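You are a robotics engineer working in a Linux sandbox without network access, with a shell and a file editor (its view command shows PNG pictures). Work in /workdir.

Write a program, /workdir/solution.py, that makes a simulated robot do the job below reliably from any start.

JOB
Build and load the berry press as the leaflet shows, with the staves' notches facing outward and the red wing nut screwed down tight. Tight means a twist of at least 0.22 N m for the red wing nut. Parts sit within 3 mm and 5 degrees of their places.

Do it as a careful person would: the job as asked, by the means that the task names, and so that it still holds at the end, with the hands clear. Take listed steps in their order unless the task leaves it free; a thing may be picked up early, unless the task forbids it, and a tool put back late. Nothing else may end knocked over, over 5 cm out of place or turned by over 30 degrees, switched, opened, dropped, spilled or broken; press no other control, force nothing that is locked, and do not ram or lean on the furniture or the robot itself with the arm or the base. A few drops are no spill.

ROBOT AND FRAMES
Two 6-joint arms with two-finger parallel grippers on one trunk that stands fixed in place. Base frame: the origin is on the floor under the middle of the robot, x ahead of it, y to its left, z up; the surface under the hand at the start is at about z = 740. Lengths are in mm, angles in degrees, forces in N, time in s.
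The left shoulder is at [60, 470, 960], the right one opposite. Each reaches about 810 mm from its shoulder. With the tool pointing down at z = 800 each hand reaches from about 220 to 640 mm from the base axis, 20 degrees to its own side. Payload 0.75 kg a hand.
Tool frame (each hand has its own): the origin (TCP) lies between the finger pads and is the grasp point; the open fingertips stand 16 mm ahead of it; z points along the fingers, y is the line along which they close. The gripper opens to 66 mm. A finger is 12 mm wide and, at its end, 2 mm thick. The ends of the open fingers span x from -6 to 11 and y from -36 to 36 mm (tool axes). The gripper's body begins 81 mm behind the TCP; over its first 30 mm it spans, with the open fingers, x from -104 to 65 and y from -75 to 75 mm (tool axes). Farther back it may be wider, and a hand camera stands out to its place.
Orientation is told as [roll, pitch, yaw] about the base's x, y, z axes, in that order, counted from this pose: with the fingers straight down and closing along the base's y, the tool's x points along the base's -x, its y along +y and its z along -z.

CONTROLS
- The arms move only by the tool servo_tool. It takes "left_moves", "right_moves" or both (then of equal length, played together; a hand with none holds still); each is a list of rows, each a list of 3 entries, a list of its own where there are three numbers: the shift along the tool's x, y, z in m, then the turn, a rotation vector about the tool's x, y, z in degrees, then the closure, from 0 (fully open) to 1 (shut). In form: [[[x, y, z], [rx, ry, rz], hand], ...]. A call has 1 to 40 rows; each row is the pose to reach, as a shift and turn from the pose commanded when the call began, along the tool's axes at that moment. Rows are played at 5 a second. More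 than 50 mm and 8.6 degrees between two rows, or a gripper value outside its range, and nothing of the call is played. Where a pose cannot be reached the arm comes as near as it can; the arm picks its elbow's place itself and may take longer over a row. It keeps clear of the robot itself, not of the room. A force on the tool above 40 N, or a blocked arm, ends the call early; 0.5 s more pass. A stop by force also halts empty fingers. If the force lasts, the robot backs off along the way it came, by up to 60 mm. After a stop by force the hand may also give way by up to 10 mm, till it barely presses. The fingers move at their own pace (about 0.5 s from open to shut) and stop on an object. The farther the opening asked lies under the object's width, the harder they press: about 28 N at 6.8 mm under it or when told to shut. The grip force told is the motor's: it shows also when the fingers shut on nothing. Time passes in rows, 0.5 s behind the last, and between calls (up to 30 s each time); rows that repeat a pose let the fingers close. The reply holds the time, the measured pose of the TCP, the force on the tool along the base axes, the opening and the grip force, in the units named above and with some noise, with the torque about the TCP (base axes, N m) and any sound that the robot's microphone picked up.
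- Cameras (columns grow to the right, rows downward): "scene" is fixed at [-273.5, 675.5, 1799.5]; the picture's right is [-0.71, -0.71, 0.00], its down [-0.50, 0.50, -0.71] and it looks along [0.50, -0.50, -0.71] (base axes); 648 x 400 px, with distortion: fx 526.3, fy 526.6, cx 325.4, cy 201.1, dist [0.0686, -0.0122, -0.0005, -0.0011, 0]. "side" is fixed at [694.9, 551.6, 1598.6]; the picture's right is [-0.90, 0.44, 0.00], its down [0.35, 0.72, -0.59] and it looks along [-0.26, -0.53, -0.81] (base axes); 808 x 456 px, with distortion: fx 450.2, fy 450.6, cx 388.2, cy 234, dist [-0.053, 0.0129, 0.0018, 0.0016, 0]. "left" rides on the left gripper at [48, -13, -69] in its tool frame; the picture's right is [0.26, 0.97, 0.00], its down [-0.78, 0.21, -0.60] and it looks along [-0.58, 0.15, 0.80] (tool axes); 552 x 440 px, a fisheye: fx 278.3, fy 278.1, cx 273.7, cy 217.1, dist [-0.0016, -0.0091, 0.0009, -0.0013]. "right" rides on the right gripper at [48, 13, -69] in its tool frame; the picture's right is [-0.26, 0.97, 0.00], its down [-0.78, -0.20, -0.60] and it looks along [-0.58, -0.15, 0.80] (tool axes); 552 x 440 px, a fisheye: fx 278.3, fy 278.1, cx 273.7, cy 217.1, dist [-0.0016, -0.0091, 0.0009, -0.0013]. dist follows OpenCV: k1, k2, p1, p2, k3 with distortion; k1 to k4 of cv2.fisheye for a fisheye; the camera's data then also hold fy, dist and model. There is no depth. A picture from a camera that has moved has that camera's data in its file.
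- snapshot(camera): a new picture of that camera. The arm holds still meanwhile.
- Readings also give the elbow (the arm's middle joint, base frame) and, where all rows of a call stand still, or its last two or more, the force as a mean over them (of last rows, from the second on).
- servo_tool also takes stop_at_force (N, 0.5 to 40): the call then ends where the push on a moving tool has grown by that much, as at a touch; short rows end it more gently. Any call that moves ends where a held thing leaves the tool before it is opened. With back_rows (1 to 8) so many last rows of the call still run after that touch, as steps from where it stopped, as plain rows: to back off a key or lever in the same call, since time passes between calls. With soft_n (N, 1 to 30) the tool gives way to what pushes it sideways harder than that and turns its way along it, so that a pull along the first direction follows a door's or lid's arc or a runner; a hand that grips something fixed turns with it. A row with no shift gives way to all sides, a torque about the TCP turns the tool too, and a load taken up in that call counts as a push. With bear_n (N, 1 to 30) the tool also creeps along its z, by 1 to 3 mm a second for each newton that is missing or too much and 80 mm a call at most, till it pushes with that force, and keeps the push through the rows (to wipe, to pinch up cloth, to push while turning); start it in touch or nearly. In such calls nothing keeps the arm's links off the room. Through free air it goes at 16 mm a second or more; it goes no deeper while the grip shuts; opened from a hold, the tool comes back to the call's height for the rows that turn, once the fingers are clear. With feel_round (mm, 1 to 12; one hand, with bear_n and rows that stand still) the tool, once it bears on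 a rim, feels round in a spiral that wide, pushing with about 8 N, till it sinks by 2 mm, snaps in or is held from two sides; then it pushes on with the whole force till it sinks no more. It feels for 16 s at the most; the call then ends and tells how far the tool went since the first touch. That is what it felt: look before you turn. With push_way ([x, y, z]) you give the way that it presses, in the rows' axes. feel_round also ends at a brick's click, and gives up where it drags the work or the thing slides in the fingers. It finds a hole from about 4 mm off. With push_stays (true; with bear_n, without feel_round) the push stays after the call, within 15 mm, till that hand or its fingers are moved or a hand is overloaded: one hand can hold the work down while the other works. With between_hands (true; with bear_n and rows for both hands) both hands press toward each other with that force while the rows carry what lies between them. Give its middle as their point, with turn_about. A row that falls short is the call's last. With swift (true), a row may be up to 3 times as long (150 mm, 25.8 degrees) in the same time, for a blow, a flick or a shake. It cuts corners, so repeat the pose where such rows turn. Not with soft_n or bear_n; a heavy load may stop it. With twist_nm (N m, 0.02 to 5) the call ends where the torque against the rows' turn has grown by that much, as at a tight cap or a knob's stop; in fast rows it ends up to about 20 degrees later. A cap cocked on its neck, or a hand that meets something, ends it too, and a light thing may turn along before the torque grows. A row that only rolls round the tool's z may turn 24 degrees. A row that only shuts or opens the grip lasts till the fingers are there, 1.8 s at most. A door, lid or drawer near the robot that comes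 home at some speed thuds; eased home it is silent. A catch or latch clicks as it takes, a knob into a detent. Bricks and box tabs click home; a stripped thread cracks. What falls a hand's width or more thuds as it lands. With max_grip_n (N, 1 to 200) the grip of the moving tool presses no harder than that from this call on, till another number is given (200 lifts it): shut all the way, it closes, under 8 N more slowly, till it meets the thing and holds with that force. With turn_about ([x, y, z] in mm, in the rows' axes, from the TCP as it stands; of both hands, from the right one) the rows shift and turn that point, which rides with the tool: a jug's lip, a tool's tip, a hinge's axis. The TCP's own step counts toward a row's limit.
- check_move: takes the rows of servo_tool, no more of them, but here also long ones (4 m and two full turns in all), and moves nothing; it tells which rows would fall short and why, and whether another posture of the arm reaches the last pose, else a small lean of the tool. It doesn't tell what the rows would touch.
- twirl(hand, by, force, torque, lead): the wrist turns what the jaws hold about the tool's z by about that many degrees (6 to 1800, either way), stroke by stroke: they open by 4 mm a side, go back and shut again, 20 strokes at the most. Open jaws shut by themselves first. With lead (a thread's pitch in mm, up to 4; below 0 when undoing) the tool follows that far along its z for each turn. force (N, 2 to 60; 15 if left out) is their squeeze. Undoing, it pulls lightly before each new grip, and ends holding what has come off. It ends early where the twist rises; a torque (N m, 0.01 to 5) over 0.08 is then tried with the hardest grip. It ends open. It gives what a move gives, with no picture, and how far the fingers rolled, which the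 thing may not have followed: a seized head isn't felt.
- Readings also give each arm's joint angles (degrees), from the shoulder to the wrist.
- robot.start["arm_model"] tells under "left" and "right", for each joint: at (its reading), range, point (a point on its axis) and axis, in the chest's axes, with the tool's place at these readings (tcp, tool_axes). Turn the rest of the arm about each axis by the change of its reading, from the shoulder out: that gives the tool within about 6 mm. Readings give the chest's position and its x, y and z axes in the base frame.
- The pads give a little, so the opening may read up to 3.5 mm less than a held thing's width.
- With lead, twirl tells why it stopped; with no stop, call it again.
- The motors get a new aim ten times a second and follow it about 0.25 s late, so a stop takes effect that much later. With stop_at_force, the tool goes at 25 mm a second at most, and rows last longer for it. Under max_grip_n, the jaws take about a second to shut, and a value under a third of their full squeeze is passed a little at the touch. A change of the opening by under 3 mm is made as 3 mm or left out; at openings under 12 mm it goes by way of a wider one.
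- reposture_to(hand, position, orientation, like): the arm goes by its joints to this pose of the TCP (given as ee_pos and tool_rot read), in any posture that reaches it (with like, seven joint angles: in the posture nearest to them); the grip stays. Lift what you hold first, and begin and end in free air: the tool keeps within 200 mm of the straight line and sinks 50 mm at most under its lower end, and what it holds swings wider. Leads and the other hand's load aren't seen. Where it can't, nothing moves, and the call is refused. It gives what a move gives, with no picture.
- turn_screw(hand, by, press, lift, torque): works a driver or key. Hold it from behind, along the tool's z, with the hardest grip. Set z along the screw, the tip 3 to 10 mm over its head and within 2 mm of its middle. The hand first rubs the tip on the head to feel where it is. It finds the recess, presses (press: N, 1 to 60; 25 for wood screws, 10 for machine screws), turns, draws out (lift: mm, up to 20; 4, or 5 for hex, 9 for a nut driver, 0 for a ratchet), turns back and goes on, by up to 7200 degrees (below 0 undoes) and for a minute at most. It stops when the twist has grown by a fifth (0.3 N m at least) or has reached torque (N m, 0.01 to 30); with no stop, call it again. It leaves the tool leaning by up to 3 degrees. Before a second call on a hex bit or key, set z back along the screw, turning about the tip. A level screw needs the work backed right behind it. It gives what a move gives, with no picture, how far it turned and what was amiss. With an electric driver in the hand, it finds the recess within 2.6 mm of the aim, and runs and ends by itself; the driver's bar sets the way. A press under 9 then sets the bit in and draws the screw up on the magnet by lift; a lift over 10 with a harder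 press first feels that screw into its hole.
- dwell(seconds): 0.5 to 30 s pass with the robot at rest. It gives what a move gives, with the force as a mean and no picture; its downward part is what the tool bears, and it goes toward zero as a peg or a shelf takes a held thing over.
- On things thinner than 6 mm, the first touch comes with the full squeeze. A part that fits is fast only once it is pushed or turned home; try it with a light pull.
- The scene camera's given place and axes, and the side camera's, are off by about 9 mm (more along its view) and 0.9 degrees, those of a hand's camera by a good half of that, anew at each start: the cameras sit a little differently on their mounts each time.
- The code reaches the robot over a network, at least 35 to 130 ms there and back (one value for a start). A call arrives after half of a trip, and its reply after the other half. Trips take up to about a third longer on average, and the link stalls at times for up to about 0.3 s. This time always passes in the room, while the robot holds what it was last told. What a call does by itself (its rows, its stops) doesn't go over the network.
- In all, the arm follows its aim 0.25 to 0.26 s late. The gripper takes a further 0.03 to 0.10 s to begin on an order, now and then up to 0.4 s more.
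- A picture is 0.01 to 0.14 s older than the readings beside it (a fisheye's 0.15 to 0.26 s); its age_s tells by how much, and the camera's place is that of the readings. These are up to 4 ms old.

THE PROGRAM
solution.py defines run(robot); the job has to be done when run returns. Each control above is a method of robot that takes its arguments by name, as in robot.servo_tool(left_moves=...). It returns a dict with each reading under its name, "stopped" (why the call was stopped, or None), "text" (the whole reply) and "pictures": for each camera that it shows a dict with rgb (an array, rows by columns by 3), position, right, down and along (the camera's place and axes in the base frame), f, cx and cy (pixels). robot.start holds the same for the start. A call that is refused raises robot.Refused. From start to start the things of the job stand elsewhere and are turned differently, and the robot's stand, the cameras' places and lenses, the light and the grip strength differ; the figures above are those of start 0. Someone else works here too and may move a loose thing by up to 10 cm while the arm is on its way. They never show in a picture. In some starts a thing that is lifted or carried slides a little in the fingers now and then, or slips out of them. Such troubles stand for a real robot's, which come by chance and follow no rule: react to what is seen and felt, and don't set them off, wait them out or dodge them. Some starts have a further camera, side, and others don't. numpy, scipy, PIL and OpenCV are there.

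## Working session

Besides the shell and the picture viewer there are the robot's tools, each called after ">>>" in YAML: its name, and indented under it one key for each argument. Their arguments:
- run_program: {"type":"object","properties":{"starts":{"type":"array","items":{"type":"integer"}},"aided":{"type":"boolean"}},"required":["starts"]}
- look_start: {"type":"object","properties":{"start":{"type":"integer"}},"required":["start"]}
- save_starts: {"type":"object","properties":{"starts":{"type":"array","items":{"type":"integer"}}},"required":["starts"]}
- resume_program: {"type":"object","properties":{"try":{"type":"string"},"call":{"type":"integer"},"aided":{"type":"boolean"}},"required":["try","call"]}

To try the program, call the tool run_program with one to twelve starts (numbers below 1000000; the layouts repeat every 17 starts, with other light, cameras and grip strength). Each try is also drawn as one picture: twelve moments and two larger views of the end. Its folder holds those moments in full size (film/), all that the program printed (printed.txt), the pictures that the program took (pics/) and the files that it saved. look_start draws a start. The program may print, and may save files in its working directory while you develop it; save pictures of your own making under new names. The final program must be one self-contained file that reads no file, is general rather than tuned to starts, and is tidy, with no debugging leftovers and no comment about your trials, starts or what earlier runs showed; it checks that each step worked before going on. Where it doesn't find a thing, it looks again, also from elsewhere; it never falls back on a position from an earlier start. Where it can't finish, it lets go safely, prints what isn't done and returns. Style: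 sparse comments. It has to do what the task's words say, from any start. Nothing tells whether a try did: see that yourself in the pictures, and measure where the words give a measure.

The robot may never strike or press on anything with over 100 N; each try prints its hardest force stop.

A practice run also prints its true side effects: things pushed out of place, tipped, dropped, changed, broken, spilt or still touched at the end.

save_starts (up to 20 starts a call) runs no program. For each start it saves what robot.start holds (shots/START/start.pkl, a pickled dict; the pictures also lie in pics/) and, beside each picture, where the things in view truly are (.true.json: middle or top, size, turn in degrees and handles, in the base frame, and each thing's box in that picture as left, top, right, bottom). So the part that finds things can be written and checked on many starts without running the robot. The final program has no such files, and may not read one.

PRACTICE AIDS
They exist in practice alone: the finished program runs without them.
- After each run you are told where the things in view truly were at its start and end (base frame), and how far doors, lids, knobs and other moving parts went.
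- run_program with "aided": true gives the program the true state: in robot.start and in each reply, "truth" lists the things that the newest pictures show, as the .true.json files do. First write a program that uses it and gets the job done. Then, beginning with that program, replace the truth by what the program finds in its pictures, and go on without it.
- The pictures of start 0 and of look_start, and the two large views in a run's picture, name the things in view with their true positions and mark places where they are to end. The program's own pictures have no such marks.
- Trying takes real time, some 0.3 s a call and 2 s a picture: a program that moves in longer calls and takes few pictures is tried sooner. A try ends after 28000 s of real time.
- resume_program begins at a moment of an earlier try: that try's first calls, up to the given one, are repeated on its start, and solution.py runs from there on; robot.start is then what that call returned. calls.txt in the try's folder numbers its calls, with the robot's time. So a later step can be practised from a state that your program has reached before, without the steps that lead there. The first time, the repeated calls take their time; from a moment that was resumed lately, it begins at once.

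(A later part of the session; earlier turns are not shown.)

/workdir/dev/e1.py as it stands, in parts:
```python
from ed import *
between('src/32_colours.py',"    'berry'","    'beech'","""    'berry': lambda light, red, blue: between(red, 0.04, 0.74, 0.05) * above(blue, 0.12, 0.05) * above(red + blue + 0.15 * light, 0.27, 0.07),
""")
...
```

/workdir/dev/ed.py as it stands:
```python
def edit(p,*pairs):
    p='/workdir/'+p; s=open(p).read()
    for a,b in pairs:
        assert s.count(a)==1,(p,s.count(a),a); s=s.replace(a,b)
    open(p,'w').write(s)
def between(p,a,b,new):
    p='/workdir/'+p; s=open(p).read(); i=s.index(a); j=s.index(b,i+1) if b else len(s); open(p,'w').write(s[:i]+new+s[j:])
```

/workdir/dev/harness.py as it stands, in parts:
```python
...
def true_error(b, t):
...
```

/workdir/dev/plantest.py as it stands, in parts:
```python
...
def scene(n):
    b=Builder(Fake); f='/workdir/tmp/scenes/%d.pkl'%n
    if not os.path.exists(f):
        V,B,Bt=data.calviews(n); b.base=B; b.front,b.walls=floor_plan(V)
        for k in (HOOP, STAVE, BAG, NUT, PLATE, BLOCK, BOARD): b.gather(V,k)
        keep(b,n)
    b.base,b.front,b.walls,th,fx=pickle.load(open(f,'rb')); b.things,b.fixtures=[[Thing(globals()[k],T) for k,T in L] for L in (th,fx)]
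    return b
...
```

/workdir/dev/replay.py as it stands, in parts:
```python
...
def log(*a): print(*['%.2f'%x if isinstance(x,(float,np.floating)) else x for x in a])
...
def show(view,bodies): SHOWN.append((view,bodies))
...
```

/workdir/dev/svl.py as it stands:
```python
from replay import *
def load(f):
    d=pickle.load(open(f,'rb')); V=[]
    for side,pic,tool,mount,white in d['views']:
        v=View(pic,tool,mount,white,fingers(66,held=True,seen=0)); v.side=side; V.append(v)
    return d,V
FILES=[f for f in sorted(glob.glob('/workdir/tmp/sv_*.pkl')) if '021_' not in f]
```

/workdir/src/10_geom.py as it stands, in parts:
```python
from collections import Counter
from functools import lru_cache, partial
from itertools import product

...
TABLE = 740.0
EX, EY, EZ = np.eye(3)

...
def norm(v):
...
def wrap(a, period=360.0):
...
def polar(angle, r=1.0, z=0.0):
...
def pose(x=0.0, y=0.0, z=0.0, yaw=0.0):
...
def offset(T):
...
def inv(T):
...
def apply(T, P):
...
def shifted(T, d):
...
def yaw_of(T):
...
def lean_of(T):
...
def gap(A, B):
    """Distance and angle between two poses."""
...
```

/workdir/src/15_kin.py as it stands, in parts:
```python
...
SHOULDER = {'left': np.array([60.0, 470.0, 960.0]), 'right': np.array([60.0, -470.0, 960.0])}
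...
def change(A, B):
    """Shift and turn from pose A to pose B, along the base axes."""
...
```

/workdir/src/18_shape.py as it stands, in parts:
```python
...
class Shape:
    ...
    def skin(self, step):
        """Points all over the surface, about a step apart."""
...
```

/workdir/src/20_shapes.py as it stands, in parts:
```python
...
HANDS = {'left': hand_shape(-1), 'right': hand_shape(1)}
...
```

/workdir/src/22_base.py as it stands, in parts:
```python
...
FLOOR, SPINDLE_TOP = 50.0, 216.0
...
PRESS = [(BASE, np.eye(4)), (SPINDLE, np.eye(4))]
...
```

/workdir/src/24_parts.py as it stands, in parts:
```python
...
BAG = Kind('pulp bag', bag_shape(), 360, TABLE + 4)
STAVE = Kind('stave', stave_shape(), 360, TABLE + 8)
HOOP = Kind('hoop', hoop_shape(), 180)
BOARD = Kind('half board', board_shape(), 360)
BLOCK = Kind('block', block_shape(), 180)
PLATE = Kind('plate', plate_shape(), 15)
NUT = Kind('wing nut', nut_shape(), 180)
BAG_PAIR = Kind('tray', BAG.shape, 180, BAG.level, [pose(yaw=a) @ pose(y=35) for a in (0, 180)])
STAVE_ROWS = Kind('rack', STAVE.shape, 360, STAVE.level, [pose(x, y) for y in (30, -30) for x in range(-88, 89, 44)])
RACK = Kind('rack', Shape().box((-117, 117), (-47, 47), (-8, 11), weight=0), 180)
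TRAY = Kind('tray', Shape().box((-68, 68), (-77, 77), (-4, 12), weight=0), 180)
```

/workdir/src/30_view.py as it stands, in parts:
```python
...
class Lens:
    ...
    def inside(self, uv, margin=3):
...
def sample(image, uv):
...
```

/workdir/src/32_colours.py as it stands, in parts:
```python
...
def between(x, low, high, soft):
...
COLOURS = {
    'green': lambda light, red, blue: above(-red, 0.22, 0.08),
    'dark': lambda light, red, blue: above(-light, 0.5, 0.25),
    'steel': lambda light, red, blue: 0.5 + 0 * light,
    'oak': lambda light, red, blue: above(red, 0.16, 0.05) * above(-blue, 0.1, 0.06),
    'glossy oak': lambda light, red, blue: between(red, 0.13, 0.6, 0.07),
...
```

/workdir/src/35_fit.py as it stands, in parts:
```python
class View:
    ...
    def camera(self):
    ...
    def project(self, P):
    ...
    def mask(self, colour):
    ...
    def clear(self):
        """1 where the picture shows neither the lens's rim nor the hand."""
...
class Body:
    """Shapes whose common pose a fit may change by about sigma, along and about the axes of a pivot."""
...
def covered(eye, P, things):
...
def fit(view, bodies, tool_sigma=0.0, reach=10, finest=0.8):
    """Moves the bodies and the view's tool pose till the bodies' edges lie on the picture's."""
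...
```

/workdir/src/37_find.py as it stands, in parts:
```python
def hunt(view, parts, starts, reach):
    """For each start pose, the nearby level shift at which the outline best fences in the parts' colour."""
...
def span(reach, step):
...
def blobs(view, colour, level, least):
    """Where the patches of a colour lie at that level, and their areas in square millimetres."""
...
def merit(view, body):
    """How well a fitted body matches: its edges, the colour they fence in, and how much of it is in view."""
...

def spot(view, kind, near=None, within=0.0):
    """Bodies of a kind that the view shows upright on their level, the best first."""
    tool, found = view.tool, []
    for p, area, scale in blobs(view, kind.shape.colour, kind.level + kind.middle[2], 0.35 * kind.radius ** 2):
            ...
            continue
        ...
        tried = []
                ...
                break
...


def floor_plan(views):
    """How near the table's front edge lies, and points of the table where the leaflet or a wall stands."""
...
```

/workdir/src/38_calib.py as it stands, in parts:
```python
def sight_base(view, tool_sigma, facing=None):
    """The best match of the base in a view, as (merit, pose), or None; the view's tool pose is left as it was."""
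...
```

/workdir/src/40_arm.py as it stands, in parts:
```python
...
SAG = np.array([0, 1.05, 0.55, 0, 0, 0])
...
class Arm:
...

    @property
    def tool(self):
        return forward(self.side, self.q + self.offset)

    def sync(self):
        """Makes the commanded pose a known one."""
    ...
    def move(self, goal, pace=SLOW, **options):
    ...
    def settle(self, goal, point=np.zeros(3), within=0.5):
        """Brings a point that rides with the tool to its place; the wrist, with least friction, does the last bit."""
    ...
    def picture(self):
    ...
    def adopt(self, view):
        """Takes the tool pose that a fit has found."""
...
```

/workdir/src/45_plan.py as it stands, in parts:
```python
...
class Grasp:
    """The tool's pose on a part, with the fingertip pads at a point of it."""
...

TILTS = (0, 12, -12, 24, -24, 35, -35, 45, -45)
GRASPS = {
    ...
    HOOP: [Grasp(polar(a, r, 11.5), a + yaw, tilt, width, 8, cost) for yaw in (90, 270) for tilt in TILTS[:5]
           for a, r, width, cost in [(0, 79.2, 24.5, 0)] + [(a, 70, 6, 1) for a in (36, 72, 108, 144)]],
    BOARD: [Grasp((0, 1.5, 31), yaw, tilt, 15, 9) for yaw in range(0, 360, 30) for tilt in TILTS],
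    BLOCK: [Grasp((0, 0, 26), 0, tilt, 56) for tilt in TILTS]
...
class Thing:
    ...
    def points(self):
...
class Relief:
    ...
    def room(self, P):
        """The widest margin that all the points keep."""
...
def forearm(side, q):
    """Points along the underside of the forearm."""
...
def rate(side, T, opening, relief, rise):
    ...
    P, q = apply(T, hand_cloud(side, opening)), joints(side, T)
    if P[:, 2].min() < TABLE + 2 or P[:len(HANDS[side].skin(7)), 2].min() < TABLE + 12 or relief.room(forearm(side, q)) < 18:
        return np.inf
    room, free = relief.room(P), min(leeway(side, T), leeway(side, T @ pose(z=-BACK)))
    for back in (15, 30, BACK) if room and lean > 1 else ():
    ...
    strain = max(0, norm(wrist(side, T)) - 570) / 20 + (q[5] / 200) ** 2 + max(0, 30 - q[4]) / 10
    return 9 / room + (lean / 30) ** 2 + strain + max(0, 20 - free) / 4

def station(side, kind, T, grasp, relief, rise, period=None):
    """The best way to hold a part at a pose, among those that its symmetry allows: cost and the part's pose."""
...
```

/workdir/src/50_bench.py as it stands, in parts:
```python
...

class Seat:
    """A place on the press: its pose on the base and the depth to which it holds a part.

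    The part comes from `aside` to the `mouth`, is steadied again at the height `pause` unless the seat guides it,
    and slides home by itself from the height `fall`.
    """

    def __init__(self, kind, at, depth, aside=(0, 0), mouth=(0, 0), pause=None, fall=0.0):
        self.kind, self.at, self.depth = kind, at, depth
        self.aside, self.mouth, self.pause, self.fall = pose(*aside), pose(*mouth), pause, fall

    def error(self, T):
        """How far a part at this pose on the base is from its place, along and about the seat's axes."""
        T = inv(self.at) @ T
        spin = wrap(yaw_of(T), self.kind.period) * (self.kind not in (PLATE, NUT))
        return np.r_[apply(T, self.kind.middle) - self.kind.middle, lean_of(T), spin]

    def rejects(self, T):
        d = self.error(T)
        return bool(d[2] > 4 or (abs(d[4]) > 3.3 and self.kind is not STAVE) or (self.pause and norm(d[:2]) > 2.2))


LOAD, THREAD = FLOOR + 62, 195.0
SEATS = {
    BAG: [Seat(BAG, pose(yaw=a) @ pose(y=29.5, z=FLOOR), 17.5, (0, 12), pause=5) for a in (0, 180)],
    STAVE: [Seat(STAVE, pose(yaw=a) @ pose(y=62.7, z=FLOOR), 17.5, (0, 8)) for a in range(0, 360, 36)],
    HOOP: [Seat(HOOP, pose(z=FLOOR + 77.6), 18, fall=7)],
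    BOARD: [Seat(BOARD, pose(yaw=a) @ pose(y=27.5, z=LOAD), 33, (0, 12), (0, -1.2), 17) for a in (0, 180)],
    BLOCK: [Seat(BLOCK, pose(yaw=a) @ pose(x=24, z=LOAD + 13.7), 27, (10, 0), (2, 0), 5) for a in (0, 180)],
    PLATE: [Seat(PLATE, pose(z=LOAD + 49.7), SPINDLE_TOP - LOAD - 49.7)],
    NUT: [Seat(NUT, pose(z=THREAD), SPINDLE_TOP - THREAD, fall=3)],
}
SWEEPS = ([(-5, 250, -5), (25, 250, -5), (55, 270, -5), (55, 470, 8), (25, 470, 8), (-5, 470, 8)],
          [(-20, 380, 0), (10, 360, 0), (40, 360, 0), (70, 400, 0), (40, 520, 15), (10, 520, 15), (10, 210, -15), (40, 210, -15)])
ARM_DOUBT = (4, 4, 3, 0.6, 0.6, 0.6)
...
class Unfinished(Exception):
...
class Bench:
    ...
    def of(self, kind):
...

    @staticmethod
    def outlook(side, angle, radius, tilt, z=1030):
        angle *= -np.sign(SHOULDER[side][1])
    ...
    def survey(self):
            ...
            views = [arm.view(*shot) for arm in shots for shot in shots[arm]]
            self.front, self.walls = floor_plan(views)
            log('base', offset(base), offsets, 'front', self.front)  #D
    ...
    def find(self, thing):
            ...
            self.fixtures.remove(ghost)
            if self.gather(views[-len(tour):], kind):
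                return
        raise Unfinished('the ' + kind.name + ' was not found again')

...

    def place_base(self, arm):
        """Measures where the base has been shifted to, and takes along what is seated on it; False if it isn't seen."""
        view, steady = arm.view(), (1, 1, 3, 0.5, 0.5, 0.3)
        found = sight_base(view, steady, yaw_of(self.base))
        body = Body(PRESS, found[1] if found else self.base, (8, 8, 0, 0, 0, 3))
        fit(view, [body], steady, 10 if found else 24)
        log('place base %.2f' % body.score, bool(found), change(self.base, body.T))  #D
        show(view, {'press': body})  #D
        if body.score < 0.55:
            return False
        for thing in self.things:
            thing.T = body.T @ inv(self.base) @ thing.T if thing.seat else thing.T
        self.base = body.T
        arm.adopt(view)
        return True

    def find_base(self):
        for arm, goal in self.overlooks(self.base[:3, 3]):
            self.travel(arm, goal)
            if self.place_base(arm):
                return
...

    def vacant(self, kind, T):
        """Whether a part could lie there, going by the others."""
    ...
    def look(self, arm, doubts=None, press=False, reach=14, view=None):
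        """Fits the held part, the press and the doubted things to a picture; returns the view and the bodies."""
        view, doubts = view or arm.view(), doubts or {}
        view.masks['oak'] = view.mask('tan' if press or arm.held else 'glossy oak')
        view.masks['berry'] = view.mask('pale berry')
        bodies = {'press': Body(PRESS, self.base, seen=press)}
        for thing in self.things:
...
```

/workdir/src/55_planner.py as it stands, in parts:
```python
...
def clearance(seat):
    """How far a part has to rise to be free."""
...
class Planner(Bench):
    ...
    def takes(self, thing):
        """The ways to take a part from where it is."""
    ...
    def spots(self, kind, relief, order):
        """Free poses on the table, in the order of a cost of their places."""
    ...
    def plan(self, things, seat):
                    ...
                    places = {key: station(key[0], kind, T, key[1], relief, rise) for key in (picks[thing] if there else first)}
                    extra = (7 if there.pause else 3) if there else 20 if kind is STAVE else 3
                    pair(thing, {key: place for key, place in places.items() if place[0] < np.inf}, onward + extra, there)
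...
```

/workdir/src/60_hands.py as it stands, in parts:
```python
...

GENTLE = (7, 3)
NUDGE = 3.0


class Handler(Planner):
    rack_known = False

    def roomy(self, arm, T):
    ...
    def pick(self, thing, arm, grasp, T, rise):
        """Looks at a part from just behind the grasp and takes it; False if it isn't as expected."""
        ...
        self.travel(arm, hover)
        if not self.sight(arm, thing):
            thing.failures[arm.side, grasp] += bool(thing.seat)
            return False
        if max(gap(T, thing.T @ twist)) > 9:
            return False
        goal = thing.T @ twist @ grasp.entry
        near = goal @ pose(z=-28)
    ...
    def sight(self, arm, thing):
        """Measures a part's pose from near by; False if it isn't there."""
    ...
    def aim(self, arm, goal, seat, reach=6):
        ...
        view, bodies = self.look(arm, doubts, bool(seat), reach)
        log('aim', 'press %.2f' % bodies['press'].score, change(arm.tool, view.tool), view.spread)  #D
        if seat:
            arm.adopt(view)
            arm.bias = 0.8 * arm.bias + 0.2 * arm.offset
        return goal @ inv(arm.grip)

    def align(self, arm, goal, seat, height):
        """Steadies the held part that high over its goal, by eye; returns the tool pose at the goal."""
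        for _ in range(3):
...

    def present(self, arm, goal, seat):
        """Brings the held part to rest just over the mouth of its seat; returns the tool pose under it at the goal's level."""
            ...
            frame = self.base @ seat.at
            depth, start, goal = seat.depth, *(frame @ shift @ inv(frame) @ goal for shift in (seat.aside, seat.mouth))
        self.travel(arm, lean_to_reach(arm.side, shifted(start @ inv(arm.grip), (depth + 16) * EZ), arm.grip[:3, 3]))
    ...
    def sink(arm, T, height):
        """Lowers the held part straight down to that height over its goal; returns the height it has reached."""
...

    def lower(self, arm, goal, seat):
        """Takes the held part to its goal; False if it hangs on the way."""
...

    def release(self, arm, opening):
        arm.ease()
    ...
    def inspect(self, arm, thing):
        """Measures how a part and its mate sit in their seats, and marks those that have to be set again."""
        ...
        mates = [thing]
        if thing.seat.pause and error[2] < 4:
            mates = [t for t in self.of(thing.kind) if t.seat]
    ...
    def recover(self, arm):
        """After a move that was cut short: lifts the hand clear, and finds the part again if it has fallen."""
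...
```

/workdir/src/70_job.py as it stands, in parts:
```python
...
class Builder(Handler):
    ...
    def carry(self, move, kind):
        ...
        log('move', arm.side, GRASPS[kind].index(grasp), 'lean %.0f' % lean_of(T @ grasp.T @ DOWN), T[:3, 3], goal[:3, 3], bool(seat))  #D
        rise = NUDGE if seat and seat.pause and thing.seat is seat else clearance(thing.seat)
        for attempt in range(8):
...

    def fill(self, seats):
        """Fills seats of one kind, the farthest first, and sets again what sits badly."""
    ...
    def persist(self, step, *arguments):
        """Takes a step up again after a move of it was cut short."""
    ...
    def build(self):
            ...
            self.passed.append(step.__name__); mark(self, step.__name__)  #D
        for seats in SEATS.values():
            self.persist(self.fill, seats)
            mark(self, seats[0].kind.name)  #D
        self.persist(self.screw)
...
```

```bash
cd /workdir/dev; cp -r ../src ../tmp/src_024; python3 - <<'E'
from ed import *
edit('src/32_colours.py',("    'red':","    'pale walnut': lambda *tones: np.maximum(COLOURS['walnut'](*tones), 0.6 * COLOURS['tan'](*tones)),\n    'red':"))
between('src/37_find.py','def spot(','def floor_plan','''def appraise(view, kind, T, reach):
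    """A body of that kind fitted near a pose on its level, with its merit."""
    tool, body = view.tool, Body(kind.parts, T, (8, 8, 0, 0, 0, 10))
    fit(view, [body], (0, 0, 3, 0.3, 0.3, 0), reach)
    body.view, body.merit = view, merit(view, body) + max(0, body.score - 0.55)
    view.tool = tool
    return body


def spot(view, kind):
    """Bodies of a kind that the view shows on their level."""
    for p, area, scale in blobs(view, kind.shape.colour, kind.level + kind.middle[2], 0.35 * kind.radius ** 2):
        if area > 12 * kind.radius ** 2 or scale > 2.0:
            continue
        starts = [pose(p[0], p[1], kind.level, yaw) for yaw in range(0, kind.period, 15)]
        tried = []
        for match, T in hunt(view, kind.parts, starts, min(0.8 * kind.radius, 50) / scale):
            if match < 0.12 or len(tried) == 3:
                break
            if all(abs(wrap(yaw_of(T) - yaw_of(S), kind.period)) > 35 for S in tried):
                tried.append(T)
                T = hunt(view, kind.parts, [T @ pose(yaw=a) for a in (-6, 0, 6)], 12)[0][1]
                yield appraise(view, kind, T, int(3 + 6 / scale))


def spot_group(views, group, shifts):
    """The best match of a group of parts; as a row also matches when shifted by a part, the views vote on that."""
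    found = sorted((body for view in views for body in spot(view, group)), key=lambda b: -b.merit)
    if not found:
        return None
    witnesses = list(dict.fromkeys(b.view for b in found if norm(b.T[:3, 3] - found[0].T[:3, 3]) < 100))[:4]
    votes = [[appraise(view, group, found[0].T @ pose(x), 10) for view in witnesses] for x in shifts]
    return max(max(votes, key=lambda bodies: sum(b.merit for b in bodies)), key=lambda b: b.merit)


def table_front(views):
    """How near a thing may stand: a little behind the last sharp edge that runs across in front of the robot."""
    across = np.arange(150, 400, 1.5)
    P, rows = np.stack(np.meshgrid(across, np.arange(-560, 560, 8.0), TABLE), -1)[:, :, 0], []
    for view in views:
        uv = view.project(P)
        sees = (sample(view.clear(), uv) > 0.99) & (np.linalg.norm(P - view.camera[:3, 3], axis=2) < 480)
        tones = cv2.blur(sample(view.tones, uv), (1, 5))
        step = np.linalg.norm((tones[:, 3:] - tones[:, :-3]) * [0.5, 3, 3], axis=2)
        rows.append(np.ma.array(maximum_filter1d(step, 7, axis=1), mask=~(sees[:, 3:] & sees[:, :-3])))
    step = np.ma.median(np.ma.vstack(rows), 0).filled(0)
    return across[:-3][step >= 0.7 * step.max()][-1] + 20


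''')
between('src/37_find.py','def floor_plan',None,'''def walls(views):
    """Points of the table where the leaflet or a wall stands."""
    P = np.stack(np.meshgrid(np.arange(564, 900, 6.0), np.arange(-800, 800, 6.0), TABLE), -1)[:, :, 0]
    wood, paper = np.zeros((2, *P.shape[:2]))
    for view in views:
        uv = view.project(P)
        sees = sample(view.clear(), uv) * view.lens.inside(uv) * (np.linalg.norm(P - view.camera[:3, 3], axis=2) < 750)
        wood += sees * sample(view.mask('table'), uv)
        paper += sees * sample(view.mask('paper'), uv)
    _, labels, stats, _ = cv2.connectedComponentsWithStats((paper > np.maximum(wood, 0.7)).astype(np.uint8))
    large = ((labels > 0) & (stats[labels, cv2.CC_STAT_AREA] > 300)).astype(np.uint8)
    return P[cv2.morphologyEx(large, cv2.MORPH_CLOSE, np.ones((9, 9))) > 0]
''')
edit('src/45_plan.py',
("TILTS = (0, 12, -12, 24, -24, 35, -35, 45, -45)","TILTS = (0, 12, -12, 24, -24, 35, -35, 40, -40, 45, -45)"),
("for a in (36, 72, 108, 144)]],","for a in (36, 72, 108, 144)]]\n    + [Grasp((84, 0, 11), yaw, tilt, 21, 10, 6) for yaw in (0, 180) for tilt in TILTS],"),
("""    if P[:, 2].min() < TABLE + 2 or P[:len(HANDS[side].skin(7)), 2].min() < TABLE + 12 or relief.room(forearm(side, q)) < 18:
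        return np.inf
""","""    overhead = relief.room(forearm(side, q))
    if P[:, 2].min() < TABLE + 2 or P[:len(HANDS[side].skin(7)), 2].min() < TABLE + 12 or overhead < 7.5:
        return np.inf
"""),
("+ strain + max(0, 20 - free) / 4","+ strain + max(0, 20 - free) / 4 + (18 - overhead) / 2"))
between('src/50_bench.py','class Seat:','SWEEPS =','''class Seat:
    """A place on the press: its pose on the base and the depth to which it holds a part.

    The part comes from `aside` to the `mouth` and goes down by `stages`; in a `narrow` seat it is watched at each.
    It slides home by itself from the height `fall`. Where the seat doesn't guide it, `play` is how far off it may end.
    """

    def __init__(self, kind, at, depth, stages, aside=(0, 0), mouth=(0, 0), narrow=False, fall=0.0, play=None):
        self.kind, self.at, self.depth, self.stages = kind, at, depth, stages
        self.aside, self.mouth, self.narrow, self.fall, self.play = pose(*aside), pose(*mouth), narrow, fall, play

    def error(self, T):
        """How far a part at this pose on the base is from its place, along and about the seat's axes."""
        T = inv(self.at) @ T
        spin = wrap(yaw_of(T), self.kind.period) * (self.kind not in (PLATE, NUT))
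        return np.r_[apply(T, self.kind.middle) - self.kind.middle, lean_of(T), spin]

    def rejects(self, T):
        d = self.error(T)
        return bool(d[2] > 4 or (abs(d[4]) > 3.3 and self.kind is not STAVE) or (self.play and norm(d[:2]) > self.play))


LOAD, THREAD = FLOOR + 62, 195.0
SEATS = {
    BAG: [Seat(BAG, pose(yaw=a) @ pose(y=29.5, z=FLOOR), 17.5, [7.5], (0, 12), play=2.2) for a in (0, 180)],
    STAVE: [Seat(STAVE, pose(yaw=a) @ pose(y=62.7, z=FLOOR), 17.5, [7.5], (0, 8)) for a in range(0, 360, 36)],
    HOOP: [Seat(HOOP, pose(z=FLOOR + 77.6), 18, [8], fall=7, play=1.7)],
    BOARD: [Seat(BOARD, pose(yaw=a) @ pose(y=27.5, z=LOAD), 33, [29, 24, 18], (0, 12), (0, -2.7), narrow=True, play=2.2)
            for a in (0, 180)],
    BLOCK: [Seat(BLOCK, pose(yaw=a) @ pose(x=24, z=LOAD + 13.7), 27, [17, 6], (10, 0), (2, 0), play=2.2) for a in (0, 180)],
    PLATE: [Seat(PLATE, pose(z=LOAD + 49.7), SPINDLE_TOP - LOAD - 49.7, [49, 43, 30], narrow=True)],
    NUT: [Seat(NUT, pose(z=THREAD), SPINDLE_TOP - THREAD, [11], fall=3)],
}
''')
edit('src/50_bench.py',
("self.front, self.walls = floor_plan(views)","self.front, self.walls = table_front(views), walls(views)"),
("""            if self.gather(views[-len(tour):], kind):
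                return
""","""            if self.gather(views[-len(tour):], kind, 0.2 if tour is tours[-1] else 0.3):
                self.things[-1].failures = thing.failures
                return
"""),
("""        view.masks['oak'] = view.mask('tan' if press or arm.held else 'glossy oak')
        view.masks['berry'] = view.mask('pale berry')
""","""        near = {'oak': 'tan' if press or arm.held else 'glossy oak', 'berry': 'pale berry', 'walnut': 'pale walnut'}
        view.masks.update({colour: view.mask(shade) for colour, shade in near.items()})
"""))
between('src/50_bench.py','    def place_base','    def find_base','''    def place_base(self, arm):
        """Measures where the base has been shifted to, and takes along what is seated on it; False if it isn't seen."""
        pic, steady, fits = arm.picture(), (1, 1, 3, 0.5, 0.5, 0.3), []
        found = sight_base(arm.view(pic), steady, yaw_of(self.base))
        for spin in span(18, 9):
            view, body = arm.view(pic), Body(PRESS, (found[1] if found else self.base) @ pose(yaw=spin), (8, 8, 0, 0, 0, 3))
            fit(view, [body], steady, 24)
            fits.append((view, body))
        view, body = max(fits, key=lambda f: f[1].score)
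        log('place base %.2f' % body.score, bool(found), change(self.base, body.T))  #D
        show(view, {'press': body})  #D
        if body.score < 0.63 - 0.02 * sum(bool(t.seat) for t in self.things):
            return False
        for thing in self.things:
            thing.T = body.T @ inv(self.base) @ thing.T if thing.seat else thing.T
        self.base = body.T
        arm.adopt(view)
        return True

''')
between('src/50_bench.py','    def vacant','    @staticmethod\n    def feel_grip','''    def vacant(self, kind, body):
        """Whether a body that was seen can be a further part, going by the ones that are known."""
        p, eye = apply(body.T, kind.middle), body.view.camera[:3, 3]
        if any(np.linalg.norm((t.points() - p)[:, :2], axis=1).min() < 8 for t in self.things):
            return False
        known = [(t.kind.shape, t.T, 1) for t in self.things]
        explained = covered(eye, eye + 3 * (apply(body.T @ kind.parts[0][1], kind.shape.skin(6)) - eye), known).mean()
        return explained < 0.5 and norm((p - self.base[:3, 3])[:2]) > 80 and p[0] > self.front - 50

    def gather(self, views, kind, least=0.2):
        """Adds the missing parts of a kind that the views show; returns the least merit among them."""
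        merits = [1.0]
        for group, fixture, shifts in ((STAVE_ROWS, RACK, span(88, 44)), (BAG_PAIR, TRAY, [0])):
            best = group.shape is kind.shape and not self.of(kind) and spot_group(views, group, shifts)
            if best and best.merit > least:
                facing = best.T @ pose(yaw=180 * (best.T[0, 1] > 0))
                self.things += [Thing(kind, facing @ at) for _, at in group.parts]
                self.fixtures.append(Thing(fixture, best.T))
                merits.append(best.merit)
                log('group', group.name, offset(best.T), best.merit)  #D
        if len(self.of(kind)) < len(SEATS[kind]):
            for body in sorted((body for view in views for body in spot(view, kind)), key=lambda b: -b.merit):
                if len(self.of(kind)) < len(SEATS[kind]) and body.merit > least and self.vacant(kind, body):
                    self.things.append(Thing(kind, body.T))
                    merits.append(body.merit)
                    log('found', kind.name, offset(body.T), body.merit)  #D
        return min(merits) * (len(self.of(kind)) == len(SEATS[kind]))

''')
edit('src/55_planner.py',("(7 if there.pause else 3)","(7 if there.play else 3)"))
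edit('src/60_hands.py',
("""        if not self.sight(arm, thing):
            thing.failures[arm.side, grasp] += bool(thing.seat)
            return False
        if max(gap(T, thing.T @ twist)) > 9:
            return False
""","""        if not self.sight(arm, thing) or max(gap(T, thing.T @ twist)) > 12:
            thing.failures[arm.side, grasp] += 0.5
            return False
        if thing.amiss and thing.seat.play and not thing.seat.rejects(inv(self.base) @ thing.T):
            log('fine after all', kind.name, thing.seat.error(inv(self.base) @ thing.T), true_error(self, thing))  #D
            thing.amiss = False
            return False
"""),
("""        log('aim', 'press %.2f' % bodies['press'].score, change(arm.tool, view.tool), view.spread)  #D
        if seat:
""","""        log('aim', 'press %.2f' % bodies['press'].score, change(arm.tool, view.tool), view.spread)  #D
        if seat and seat.kind in (BAG, STAVE) and bodies['press'].score < 0.22:
            self.find_base()
            raise Snagged
        if seat and arm.askew:
            raise Snagged
        if seat:
"""),
("GENTLE = (7, 3)\nNUDGE = 3.0\n",'GENTLE = (7, 3)\nNUDGE = 3.0\n\n\nclass Snagged(Exception):\n    """The held part can\'t go on into its seat as it is."""\n'),
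("    def present(self, arm, goal, seat):","    def present(self, arm, goal, seat, stray):"),
("depth, start, goal = seat.depth, *(frame @ shift @ inv(frame) @ goal for shift in (seat.aside, seat.mouth))",
 "depth, start, goal = seat.depth, *(frame @ shift @ inv(frame) @ goal for shift in (seat.aside, seat.mouth @ pose(*stray)))"),
("if thing.seat.pause and error[2] < 4:","if thing.seat.play and error[2] < 4:"),
)
between('src/60_hands.py','    def lower(','    def release','''    def lower(self, arm, goal, seat, stray):
        """Takes the held part down to its goal."""
        if seat and seat.play and max(gap(arm.tool @ arm.grip, goal)) < 12:
            return self.bed(arm, goal, seat, NUDGE)
        T, fall = self.present(arm, goal, seat, stray), seat.fall if seat else 0
        grip = arm.grip
        for height in seat.stages if seat else ():
            if self.sink(arm, T, height) > height + 7:
                raise Snagged
            if seat.narrow:
                self.look(arm)
                if gap(grip, arm.grip)[1] > 3.5:
                    raise Snagged
        if seat and seat.play and not fall:
            self.bed(arm, goal, seat, min(seat.stages) - 1)
        elif not any(self.sink(arm, T, fall - 2) < fall + limit for limit in (1.5, 4.5)):
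            raise Snagged

    def bed(self, arm, goal, seat, height):
        """The last millimetres into a seat that doesn't guide the part."""
        T = self.align(arm, goal, seat, height)
        height = self.sink(arm, T, 0.5)
        if height > 4.5:
            raise Snagged
        arm.settle(shifted(T, height * EZ), arm.grip[:3, 3], 0.8)

    def put(self, arm, goal, seat, stray=(0, 0)):
        """Sets the held part down; where it hangs, backs off and returns False."""
        thing = arm.held
        try:
            self.lower(arm, goal, seat, stray)
        except Snagged:
            log('SNAGGED', gap(inv(arm.grasp.T), arm.grip))  #D
            arm.sag, low = SAG, apply(arm.tool @ arm.grip, thing.kind.shape.skin(4))[:, 2].min()
            arm.move(shifted(arm.tool, max(0, goal[2, 3] + clearance(seat) + 5 - low) * EZ), GENTLE)
            return False
        thing.T, thing.seat = goal, seat
        self.release(arm, min(arm.width + 6, arm.grasp.opening + 2) if thing.kind is BAG else arm.grasp.opening + 2)
        if seat:
            self.inspect(arm, thing)
        return True

    def set_aside(self, arm):
        """Puts the held part on a free spot of the table."""
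        kind, relief, home = arm.held.kind, self.relief(arm.held), SHOULDER[arm.side]
        grasp = copy(arm.grasp)
        grasp.T = inv(arm.grip)
        for T in self.spots(kind, relief, lambda p: norm(p - arm.tool[:3, 3]) + 3 * abs(norm((p - home)[:2]) - 430)):
            cost, goal = station(arm.side, kind, T, grasp, relief, clearance(None))
            if cost < 4 + (gap(grasp.T, arm.grasp.T)[1] / 20) ** 2:
                return self.put(arm, goal, None)
        return False

''')
edit('src/10_geom.py',("from collections import Counter\n","from collections import Counter\nfrom copy import copy\n"))
edit('src/40_arm.py',("    def sync(self):","""    @property
    def askew(self):
        return gap(inv(self.grasp.T), self.grip)[1] > 12

    def sync(self):"""))
between('src/70_job.py','        rise = NUDGE if seat','    def fill(','''        base, rise = self.base, clearance(thing.seat)
        if seat and seat.play and thing.seat is seat:
            goal, rise = min((goal @ pose(yaw=a) for a in range(0, 360, kind.period)), key=lambda G: gap(G, T)[1]), NUDGE
        for attempt in range(8):
            try:
                if not arm.held and (attempt or not self.pick(thing, arm, grasp, T, rise)):
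                    return
                if attempt > 4 or (seat and (arm.askew or self.base is not base)):
                    done = self.set_aside(arm)
                else:
                    done = self.put(arm, goal, seat, polar(135 * attempt, 1.2 * (attempt > 0))[:2])
                if done:
                    return
            except Slipped:
                self.recover(arm)
            thing.failures[arm.side, grasp] += 0.5
        raise Unfinished('the ' + kind.name + ' could not be put down')

''')
edit('src/70_job.py',("""        for seats in SEATS.values():
            self.persist(self.fill, seats)
""","""        for kind, seats in SEATS.items():
            self.persist(self.fill, seats)
            if kind is BOARD:
                self.of(HOOP)[0].amiss = True
                self.persist(self.fill, SEATS[HOOP])
"""))
E
cd ..; python3 build.py && python3 dev/names.py; cd dev; sed -i 's/b.front,b.walls=floor_plan(V)/b.front,b.walls=table_front(V),walls(V)/' plantest.py; cat > g6.py <<'E'
from svl import *
import replay,time
replay.log=lambda *a:0
for f in FILES:
    d,V=load(f); b=Builder(Fake); b.base=d['base']; t0=time.time(); b.front=table_front(V); W=walls(V)
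    m=[b.gather(V,k) for k in (HOOP, STAVE, BAG, NUT, PLATE, BLOCK, BOARD)]
    dif=[min(norm(T[:3,3]-t.T[:3,3]) for n,T in d['things'] if n==t.kind.name) for t in b.things]
    print(f[-11:-4],'front %.0f was %.0f'%(b.front,d['front']),len(W),(np.array(m)*100).astype(int),'moved %.0f'%max(dif),'%.0fs'%(time.time()-t0),flush=True)
E
python3 g6.py
```

```text
2049 lines
undefined ['.__dict__', '.passed']
unused ['EX', 'camera_pose', 'persistent_id', 'persistent_load', 'reducer_override']
start17 front 214 was 212 1570 [ 84  63  64 100  39 100  39] moved 0 13s
start19 front 220 was 218 3330 [ 84  35  89  78  71 100  56] moved 1 12s
start20 front 214 was 212 1110 [ 84  65  86 100  52  90  33] moved 0 13s
start25 front 262 was 260 1465 [84 82 99 86 69 73 65] moved 2 16s
start27 front 260 was 254 1402 [78 48 75 94 56 94 71] moved 3 14s
start33 front 368 was 200 4739 [  0  52  80  80  77 100   0] moved 0 11s
start34 front 215 was 212 1516 [ 69  47  61 100  42 100  54] moved 0 14s
start35 front 306 was 302 1649 [ 80  72 100 100  74 100  91] moved 0 18s
start36 front 221 was 218 3148 [ 87  46  74  71  70 100  78] moved 0 14s
start37 front 216 was 218 2112 [ 66  55  85 100  78  81  58] moved 0 15s
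start38 front 257 was 254 2355 [ 87  62 100 100  71  98  63] moved 1 16s
start39 front 216 was 218 4008 [ 85  33  89  99  76 100  73] moved 2 8s
start40 front 218 was 218 2854 [82 53 57 97 76 99 71] moved 44 14s
start41 front 202 was 194 2141 [ 61  47  87  83  65 100  53] moved 0 29s
start42 front 262 was 260 2778 [ 85  75 100  92  71  89  81] moved 1 15s
start43 front 266 was 188 2892 [ 83  42  95 100  74 100  84] moved 1 31s
```

```bash
cd /workdir/dev; python3 - <<'E'
from ed import *
between('src/37_find.py','def table_front','def walls','''def table_front(views):
    """How near a thing may stand: a little behind the last edge across the table that is neither a seam nor a shadow."""
    across = np.arange(150, 400, 1.5)
    P, rows = np.stack(np.meshgrid(across, np.arange(-560, 560, 8.0), TABLE), -1)[:, :, 0], []
    for view in views:
        uv = view.project(P)
        sees = (sample(view.clear(), uv) > 0.99) & (np.linalg.norm(P - view.camera[:3, 3], axis=2) < 480)
        tones = cv2.blur(sample(view.tones, uv), (1, 5)) * [0.5, 3, 3]
        sharp = maximum_filter1d(np.linalg.norm(tones[:, 8:-5] - tones[:, 5:-8], axis=2), 7, axis=1)
        lasting = np.linalg.norm(tones[:, 13:] - tones[:, :-13], axis=2)
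        rows.append(np.ma.array(np.minimum(sharp, lasting), mask=~(sees[:, 13:] & sees[:, :-13])))
    step = np.ma.median(np.ma.vstack(rows), 0).filled(0)
    return across[5:-8][step >= 0.75 * step.max()][-1] + 20


''')
edit('src/10_geom.py',("EX, EY, EZ = np.eye(3)","EX, EY, EZ = np.eye(3)"))
E
cat > g7.py <<'E'
from svl import *
for f in FILES:
    d,V=load(f); print(f[-6:-4],'%.0f/%.0f'%(table_front(V),d['front']),end='; ')
E
python3 g7.py; grep -n "camera_pose" ../src/*.py; (python3 plantest.py 0 1 2 3 4 5 6 7 8 > ../tmp/p1.txt &  python3 plantest.py 9 10 11 12 13 14 15 16 > ../tmp/p2.txt; wait); cat ../tmp/p1.txt ../tmp/p2.txt | cut -c1-210
```

```text
17 214/212; 19 218/218; 20 214/212; 25 260/260; 27 260/254; 33 194/200; 34 215/212; 35 306/302; 36 220/218; 37 216/218; 38 257/254; 39 216/218; 40 218/218; 41 202/194; 42 262/260; 43 266/188; ../src/30_view.py:35:def camera_pose(pic):
0 ['l70'] awk 105.6>2.0 D 489/601 |p bag r24 r24 |stave l0 l0 l0 l0 l0 l0 l0 l0 l0 l12 |hoop l0 |board r12> l35 r12 |block r12 r24 |plate r24 |g nut r24 27s
1 ['block', 'l170'] awk 106.5>7.0 D 488/692 |p bag r35 r35 |stave l12T> l0 l12T> l0 l12T> l0 l12T> l0 l12T> l0 l0 l0 l0 l0 l0 |hoop l0 |board r12> l24 r35 |block l0 r0> l0 |plate r40 |g nut r40 30s
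2 ['l20'] awk 105.1>7.0 D 492/762 |p bag l24 l35 |stave l0 l0 l0 l0 l0 l0 l0 l0 l0 l0 |hoop l0 |board r12> l12 r12> l12 |block r24> l0 r35> l0 |plate r12> l0 |g nut r12> l0 27s
3 ['l120'] awk 105.3>1.8 D 507/567 |p bag r24 r35 |stave l12 l0 l0 l0 l12 l12 l24 l24 l35 l45 |hoop l0 |board r24 r24 |block r12 r40 |plate r12 |g nut r12 15s
4 ['l60'] awk 105.5>7.0 D 488/733 |p bag l24 l24 |stave l0 l0 l0 l0 l0 l0 l0 l0 l0 l0 |hoop l0 |board r0> l12 r0> l12 |block r12> l0 r24> l0 |plate r0> l0 |g nut r12> l0 25s
5 [] awk 7.0>7.0 D 446/715 |p bag l12 l24 |stave l0 l0 l0 l0 l0 l0 l0 l0 l0 l0 |hoop l0 |board r12> l24 r0> l24 |block r40 r12> l0 |plate r35> l0 |g nut r0> l24 23s
6 ['l70'] awk 105.6>4.9 D 492/648 |p bag r24 r35 |stave l0 l0 l0 l0 l0 l0 l0 l0 l0 l0 |hoop l0 |board r12> l12 r0> l12 |block r24 r35 |plate r35 |g nut FAIL 25s
7 ['hoop', 'l100'] awk 105.0>0.0 D 494/564 |p bag r24 r0> l12 |stave l0 l0 l0 l0 l0 l0 l0 l0 l0 l0 |hoop l0 |board r24 r12 |block r12 l35 |plate r12 |g nut r12 15s
8 ['l30'] awk 105.2>7.0 D 493/737 |p bag l35 l24 |stave l0 l0 l0 l0 l0 l0 l0 l0 l0 l12 |hoop l0 |board r0> l12 r0> l12 |block r35> l0 l40> l12 |plate r12> l0 |g nut r12> l0 18s
9 ['l40'] awk 105.3>7.0 D 494/721 |p bag l24 l24 |stave l0 l0 l0 l0 l0 l0 l0 l0 l0 l12 |hoop l0 |board r0> l12 r0> l12 |block r12> l0 r24> l12 |plate r12> l0 |g nut r0> l0 26s
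10 ['hoop', 'l119'] awk 105.8>4.0 D 492/633 |p bag r24 r24 |stave l0 l0 l0 l0 l0 l0 l0 l0 l0 l0 |hoop l0 |board r12> l12 r24 |block r24 r35> l0 |plate r24 |g nut r24 25s
11 ['l20'] awk 105.1>7.0 D 494/700 |p bag r0> l24 r0> l12 |stave l0 l0 l0 l0 l0 l0 l0 l0 l0 l0 |hoop l0 |board r0> l12 r35 |block l35 r24> l12 |plate r45 |g nut r45 20s
12 ['l70'] awk 105.7>4.2 D 495/636 |p bag r24 r24 |stave l12T> l0 l0 l0 l0 l0 l0 l12 l0 l35 l24 |hoop l0 |board r12> l12 r24 |block l0 r24> l0 |plate r24 |g nut r24 26s
13 ['block', 'l130'] awk 106.1>7.0 D 493/715 |p bag l35 r0> l24 |stave l0 l0 l0 l0 l0 l0 l0 l0 l0 l0 |hoop l0 |board r40 r12> l24 |block l0 r35> l0 |plate r35> l0 |g nut r0> l0 31s
14 ['l30', 'r100'] awk 105.2>0.1 D 493/571 |p bag r12 r24 |stave l0 l0 l0 l0 l0 l0 l0 l0 l0 l0 |hoop l0 |board r24 r12 |block r12 r24> r12 |plate r12 |g nut r12 18s
15 ['l30'] awk 105.2>6.0 D 492/666 |p bag r24 r24 |stave l0 l0 l0 l0 l0 l0 l0 l0 l0 l0 |hoop l0 |board r35> l12 r35 |block l24 r45 |plate r35 |g nut r35 20s
16 ['l90'] awk 105.2>0.0 D 491/560 |p bag r24 r12> l12 |stave l0 l0 l0 l0 l0 l0 l0 l0 l0 l0 |hoop l0 |board r24 r12 |block r0 l35> r12 |plate r12 |g nut r12 18s
```

```bash
cd /workdir/dev; python3 plantest.py v 6 2>&1 | tail -6 | cut -c1-200; cat > w2.py <<'E'
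from plantest import *
b=scene(6); t=b.of(NUT)[0]; print(offset(t.T)); print([(x.kind.name,x.T[:2,3].round()) for x in b.things+b.fixtures if x.kind is not STAVE],b.front,b.base[:2,3])
print(len(b.takes(t)))
E
python3 w2.py; sed -n 30,50p ../src/30_view.py
```

```text
plan half board 1 cost 7.9 29 [87]
plan half board 1 cost 3.5 29 [74]
plan block 0 cost 3.8 17 [31, 4]
plan block 1 cost 6.4 15 [4]
plan plate 0 cost 4.2 17 [10]
6 ['l70'] awk 105.6>4.9 D 492/648 |p bag r24 r35 |stave l0 l0 l0 l0 l0 l0 l0 l0 l0 l0 |hoop l0 |board r12> l12 r0> l12 |block r24 r35 |plate r35 |g nut FAIL 18s
    def inside(self, uv, margin=3):
        ok = (uv > margin).all(-1) & (uv < self.size - 1 - margin).all(-1)
        return ok & (np.linalg.norm((uv - self.c) / self.f, axis=-1) < 1.0) if self.fisheye else ok


def camera_pose(pic):
    T = np.eye(4)
    T[:3, :3] = Rotation.from_matrix(np.array([pic['right'], pic['down'], pic['along']]).T).as_matrix()
    T[:3, 3] = pic['position']
    return T


def sample(image, uv):
    uv = np.asarray(uv, np.float32)
    flat = uv.reshape(-1, 2)
    rows = -(-len(flat) // 1024)
    grid = np.resize(flat, (max(rows, 1), 1024, 2)) if len(flat) else np.zeros((1, 1024, 2), np.float32)
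    out = cv2.remap(image, grid, None, cv2.INTER_LINEAR, borderMode=cv2.BORDER_REPLICATE)
    return out.reshape(-1, *image.shape[2:])[:len(flat)].reshape(*uv.shape[:-1], *image.shape[2:])Traceback (most recent call last):
  File "/workdir/dev/w2.py", line 2, in <module>
    b=scene(6); t=b.of(NUT)[0]; print(offset(t.T)); print([(x.kind.name,x.T[:2,3].round()) for x in b.things+b.fixtures if x.kind is not STAVE],b.front,b.base[:2,3])
                  ~~~~~~~~~^^^
IndexError: list index out of range
```

```bash
cd /workdir; python3 build.py
```

```text
2050 lines
```

>>> run_program:
  starts: [44,45,46,47]
  aided: true

```text
start 44: the program ran to its end; ended at 1575 s after 1022 calls; force stops 1, the hardest at 40 N; side effects: none; picture: runs/025_start44/film.png
truly, at the start (base frame, mm): press base middle [415.0, -19.0, 848.0], turned -96.0 degrees; oak stave middle [541.0, 371.0, 795.0], turned -110.0 degrees; oak stave middle [526.0, 329.0, 795.0], turned -110.0 degrees; oak stave middle [511.0, 288.0, 795.0], turned -110.0 degrees; oak stave middle [497.0, 247.0, 795.0], turned -110.0 degrees; oak stave middle [482.0, 205.0, 795.0], turned -110.0 degrees; oak stave middle [598.0, 351.0, 795.0], turned -110.0 degrees; oak stave middle [583.0, 309.0, 795.0], turned -110.0 degrees; oak stave middle [568.0, 268.0, 795.0], turned -110.0 degrees; oak stave middle [553.0, 226.0, 795.0], turned -110.0 degrees; oak stave middle [538.0, 185.0, 795.0], turned -110.0 degrees; green hoop middle [361.0, 201.0, 748.0], turned -89.0 degrees; pulp bag middle [404.0, -219.0, 775.0], turned -92.0 degrees; half board middle [505.0, -501.0, 760.0], turned 159.0 degrees; press block middle [628.0, -226.0, 758.0], turned -2.0 degrees; pulp bag middle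 [334.0, -216.0, 775.0], turned 88.0 degrees
truly, at the end (base frame, mm): press base middle [349.0, 88.0, 848.0], turned -95.0 degrees; oak stave middle [405.0, 47.0, 837.0], turned 49.0 degrees; oak stave middle [411.0, 120.0, 837.0], turned 122.0 degrees; oak stave middle [309.0, 128.0, 837.0], turned -130.0 degrees; oak stave middle [304.0, 54.0, 837.0], turned -58.0 degrees; oak stave middle [372.0, 26.0, 837.0], turned 13.0 degrees; oak stave middle [420.0, 82.0, 837.0], turned 86.0 degrees; oak stave middle [381.0, 144.0, 838.0], turned 157.0 degrees; oak stave middle [343.0, 148.0, 837.0], turned -166.0 degrees; oak stave middle [295.0, 92.0, 837.0], turned -94.0 degrees; oak stave middle [333.0, 29.0, 837.0], turned -22.0 degrees; green hoop middle [357.0, 89.0, 875.0], turned -94.0 degrees; pulp bag middle [328.0, 93.0, 821.0], turned 81.0 degrees; half board middle [329.0, 89.0, 872.0], turned 84.0 degrees; press block middle [356.0, 63.0, 884.0], turned 84.0 degrees; pulp bag middle [388.0, 84.0, 821.0], turned -94.0 degrees

start 45: the program ran to its end; ended at 1086 s after 699 calls; force stops 0; side effects: none; picture: runs/025_start45/film.png
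truly, at the start (base frame, mm): press base middle [439.0, 118.0, 848.0], turned 96.0 degrees; oak stave middle [506.0, 475.0, 795.0], turned -77.0 degrees; oak stave middle [515.0, 432.0, 795.0], turned -77.0 degrees; oak stave middle [525.0, 389.0, 795.0], turned -77.0 degrees; oak stave middle [535.0, 346.0, 795.0], turned -77.0 degrees; oak stave middle [544.0, 303.0, 795.0], turned -77.0 degrees; oak stave middle [564.0, 488.0, 795.0], turned -77.0 degrees; oak stave middle [574.0, 445.0, 795.0], turned -77.0 degrees; oak stave middle [584.0, 402.0, 795.0], turned -77.0 degrees; oak stave middle [593.0, 359.0, 795.0], turned -77.0 degrees; oak stave middle [603.0, 316.0, 795.0], turned -77.0 degrees; green hoop middle [341.0, 383.0, 748.0], turned -88.0 degrees; pulp bag middle [430.0, -109.0, 775.0], turned -102.0 degrees; half board middle [320.0, -258.0, 760.0], turned -70.0 degrees; press block middle [649.0, 214.0, 758.0], turned -171.0 degrees; pulp bag middle [362.0, -95.0, 775.0], turned 78.0 degrees
truly, at the end (base frame, mm): press base middle [428.0, 128.0, 848.0], turned 95.0 degrees; oak stave middle [467.0, 169.0, 837.0], turned 131.0 degrees; oak stave middle [372.0, 86.0, 838.0], turned -49.0 degrees; oak stave middle [406.0, 67.0, 838.0], turned -13.0 degrees; oak stave middle [444.0, 70.0, 838.0], turned 22.0 degrees; oak stave middle [473.0, 95.0, 838.0], turned 58.0 degrees; oak stave middle [482.0, 133.0, 837.0], turned 95.0 degrees; oak stave middle [433.0, 188.0, 838.0], turned 167.0 degrees; oak stave middle [395.0, 186.0, 838.0], turned -157.0 degrees; oak stave middle [366.0, 158.0, 838.0], turned -121.0 degrees; oak stave middle [359.0, 122.0, 838.0], turned -84.0 degrees; green hoop middle [419.0, 130.0, 875.0], turned -84.0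 degrees; pulp bag middle [390.0, 124.0, 821.0], turned 96.0 degrees; half board middle [453.0, -236.0, 760.0], turned 139.0 degrees; press block middle [649.0, 214.0, 758.0], turned -171.0 degrees; pulp bag middle [448.0, 131.0, 821.0], turned -86.0 degrees
Not finished: the half board could not be put down

start 46: the program ran to its end; ended at 1388 s after 882 calls; force stops 0; side effects: none; picture: runs/025_start46/film.png
truly, at the start (base frame, mm): press base middle [397.0, 32.0, 848.0], turned -86.0 degrees; oak stave middle [498.0, 373.0, 795.0], turned -81.0 degrees; oak stave middle [505.0, 330.0, 795.0], turned -81.0 degrees; oak stave middle [511.0, 286.0, 795.0], turned -81.0 degrees; oak stave middle [518.0, 242.0, 795.0], turned -81.0 degrees; oak stave middle [525.0, 199.0, 795.0], turned -81.0 degrees; oak stave middle [558.0, 382.0, 795.0], turned -81.0 degrees; oak stave middle [564.0, 338.0, 795.0], turned -81.0 degrees; oak stave middle [571.0, 295.0, 795.0], turned -81.0 degrees; oak stave middle [577.0, 251.0, 795.0], turned -81.0 degrees; oak stave middle [584.0, 208.0, 795.0], turned -81.0 degrees; green hoop middle [337.0, 300.0, 748.0], turned -106.0 degrees; pulp bag middle [355.0, -167.0, 775.0], turned -91.0 degrees; half board middle [242.0, -337.0, 760.0], turned -81.0 degrees; press block middle [229.0, -29.0, 758.0], turned 172.0 degrees; pulp bag middle [285.0, -166.0, 775.0], turned 89.0 degrees
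truly, at the end (base frame, mm): press base middle [346.0, 81.0, 848.0], turned -86.0 degrees; oak stave middle [404.0, 122.0, 837.0], turned 129.0 degrees; oak stave middle [306.0, 41.0, 837.0], turned -50.0 degrees; oak stave middle [339.0, 21.0, 837.0], turned -15.0 degrees; oak stave middle [408.0, 48.0, 837.0], turned 58.0 degrees; oak stave middle [378.0, 23.0, 837.0], turned 21.0 degrees; oak stave middle [418.0, 85.0, 837.0], turned 94.0 degrees; oak stave middle [370.0, 142.0, 837.0], turned 167.0 degrees; oak stave middle [292.0, 77.0, 837.0], turned -86.0 degrees; oak stave middle [302.0, 115.0, 837.0], turned -123.0 degrees; oak stave middle [332.0, 141.0, 837.0], turned -158.0 degrees; green hoop middle [355.0, 82.0, 875.0], turned 93.0 degrees; pulp bag middle [324.0, 81.0, 821.0], turned 91.0 degrees; half board middle [384.0, 82.0, 872.0], turned -88.0 degrees; press block middle [357.0, 56.0, 884.0], turned -88.0 degrees; pulp bag middle [386.0, 84.0, 821.0], turned -85.0 degrees

start 47: the program ran to its end; ended at 779 s after 509 calls; force stops 0; side effects: none; picture: runs/025_start47/film.png
truly, at the start (base frame, mm): press base middle [554.0, 104.0, 848.0], turned -7.0 degrees; oak stave middle [488.0, 451.0, 795.0], turned -81.0 degrees; oak stave middle [495.0, 408.0, 795.0], turned -81.0 degrees; oak stave middle [502.0, 364.0, 795.0], turned -81.0 degrees; oak stave middle [509.0, 321.0, 795.0], turned -81.0 degrees; oak stave middle [516.0, 277.0, 795.0], turned -81.0 degrees; oak stave middle [547.0, 461.0, 795.0], turned -81.0 degrees; oak stave middle [554.0, 417.0, 795.0], turned -81.0 degrees; oak stave middle [561.0, 374.0, 795.0], turned -81.0 degrees; oak stave middle [568.0, 330.0, 795.0], turned -81.0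 degrees; oak stave middle [575.0, 287.0, 795.0], turned -81.0 degrees; green hoop middle [345.0, 379.0, 748.0], turned -100.0 degrees; pulp bag middle [419.0, -144.0, 775.0], turned -109.0 degrees; half board middle [413.0, -291.0, 760.0], turned -10.0 degrees; press block middle [362.0, 94.0, 758.0], turned -40.0 degrees; pulp bag middle [353.0, -121.0, 775.0], turned 71.0 degrees
truly, at the end (base frame, mm): press base middle [429.0, 148.0, 848.0], turned -1.0 degrees; oak stave middle [489.0, 175.0, 837.0], turned 107.0 degrees; oak stave middle [430.0, 219.0, 837.0], turned 180.0 degrees; oak stave middle [370.0, 176.0, 837.0], turned -108.0 degrees; oak stave middle [391.0, 105.0, 837.0], turned -36.0 degrees; oak stave middle [466.0, 104.0, 837.0], turned 35.0 degrees; oak stave middle [489.0, 136.0, 837.0], turned 73.0 degrees; oak stave middle [466.0, 206.0, 837.0], turned 144.0 degrees; oak stave middle [393.0, 207.0, 837.0], turned -145.0 degrees; oak stave middle [369.0, 137.0, 837.0], turned -73.0 degrees; oak stave middle [429.0, 93.0, 838.0], turned 0.0 degrees; green hoop middle [430.0, 157.0, 875.0], turned 180.0 degrees; pulp bag middle [429.0, 186.0, 821.0], turned 0.0 degrees; half board middle [413.0, -291.0, 760.0], turned -10.0 degrees; press block middle [301.0, 19.0, 758.0], turned -42.0 degrees; pulp bag middle [430.0, 126.0, 821.0], turned 179.0 degrees
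Not finished: the half board could not be put down
```

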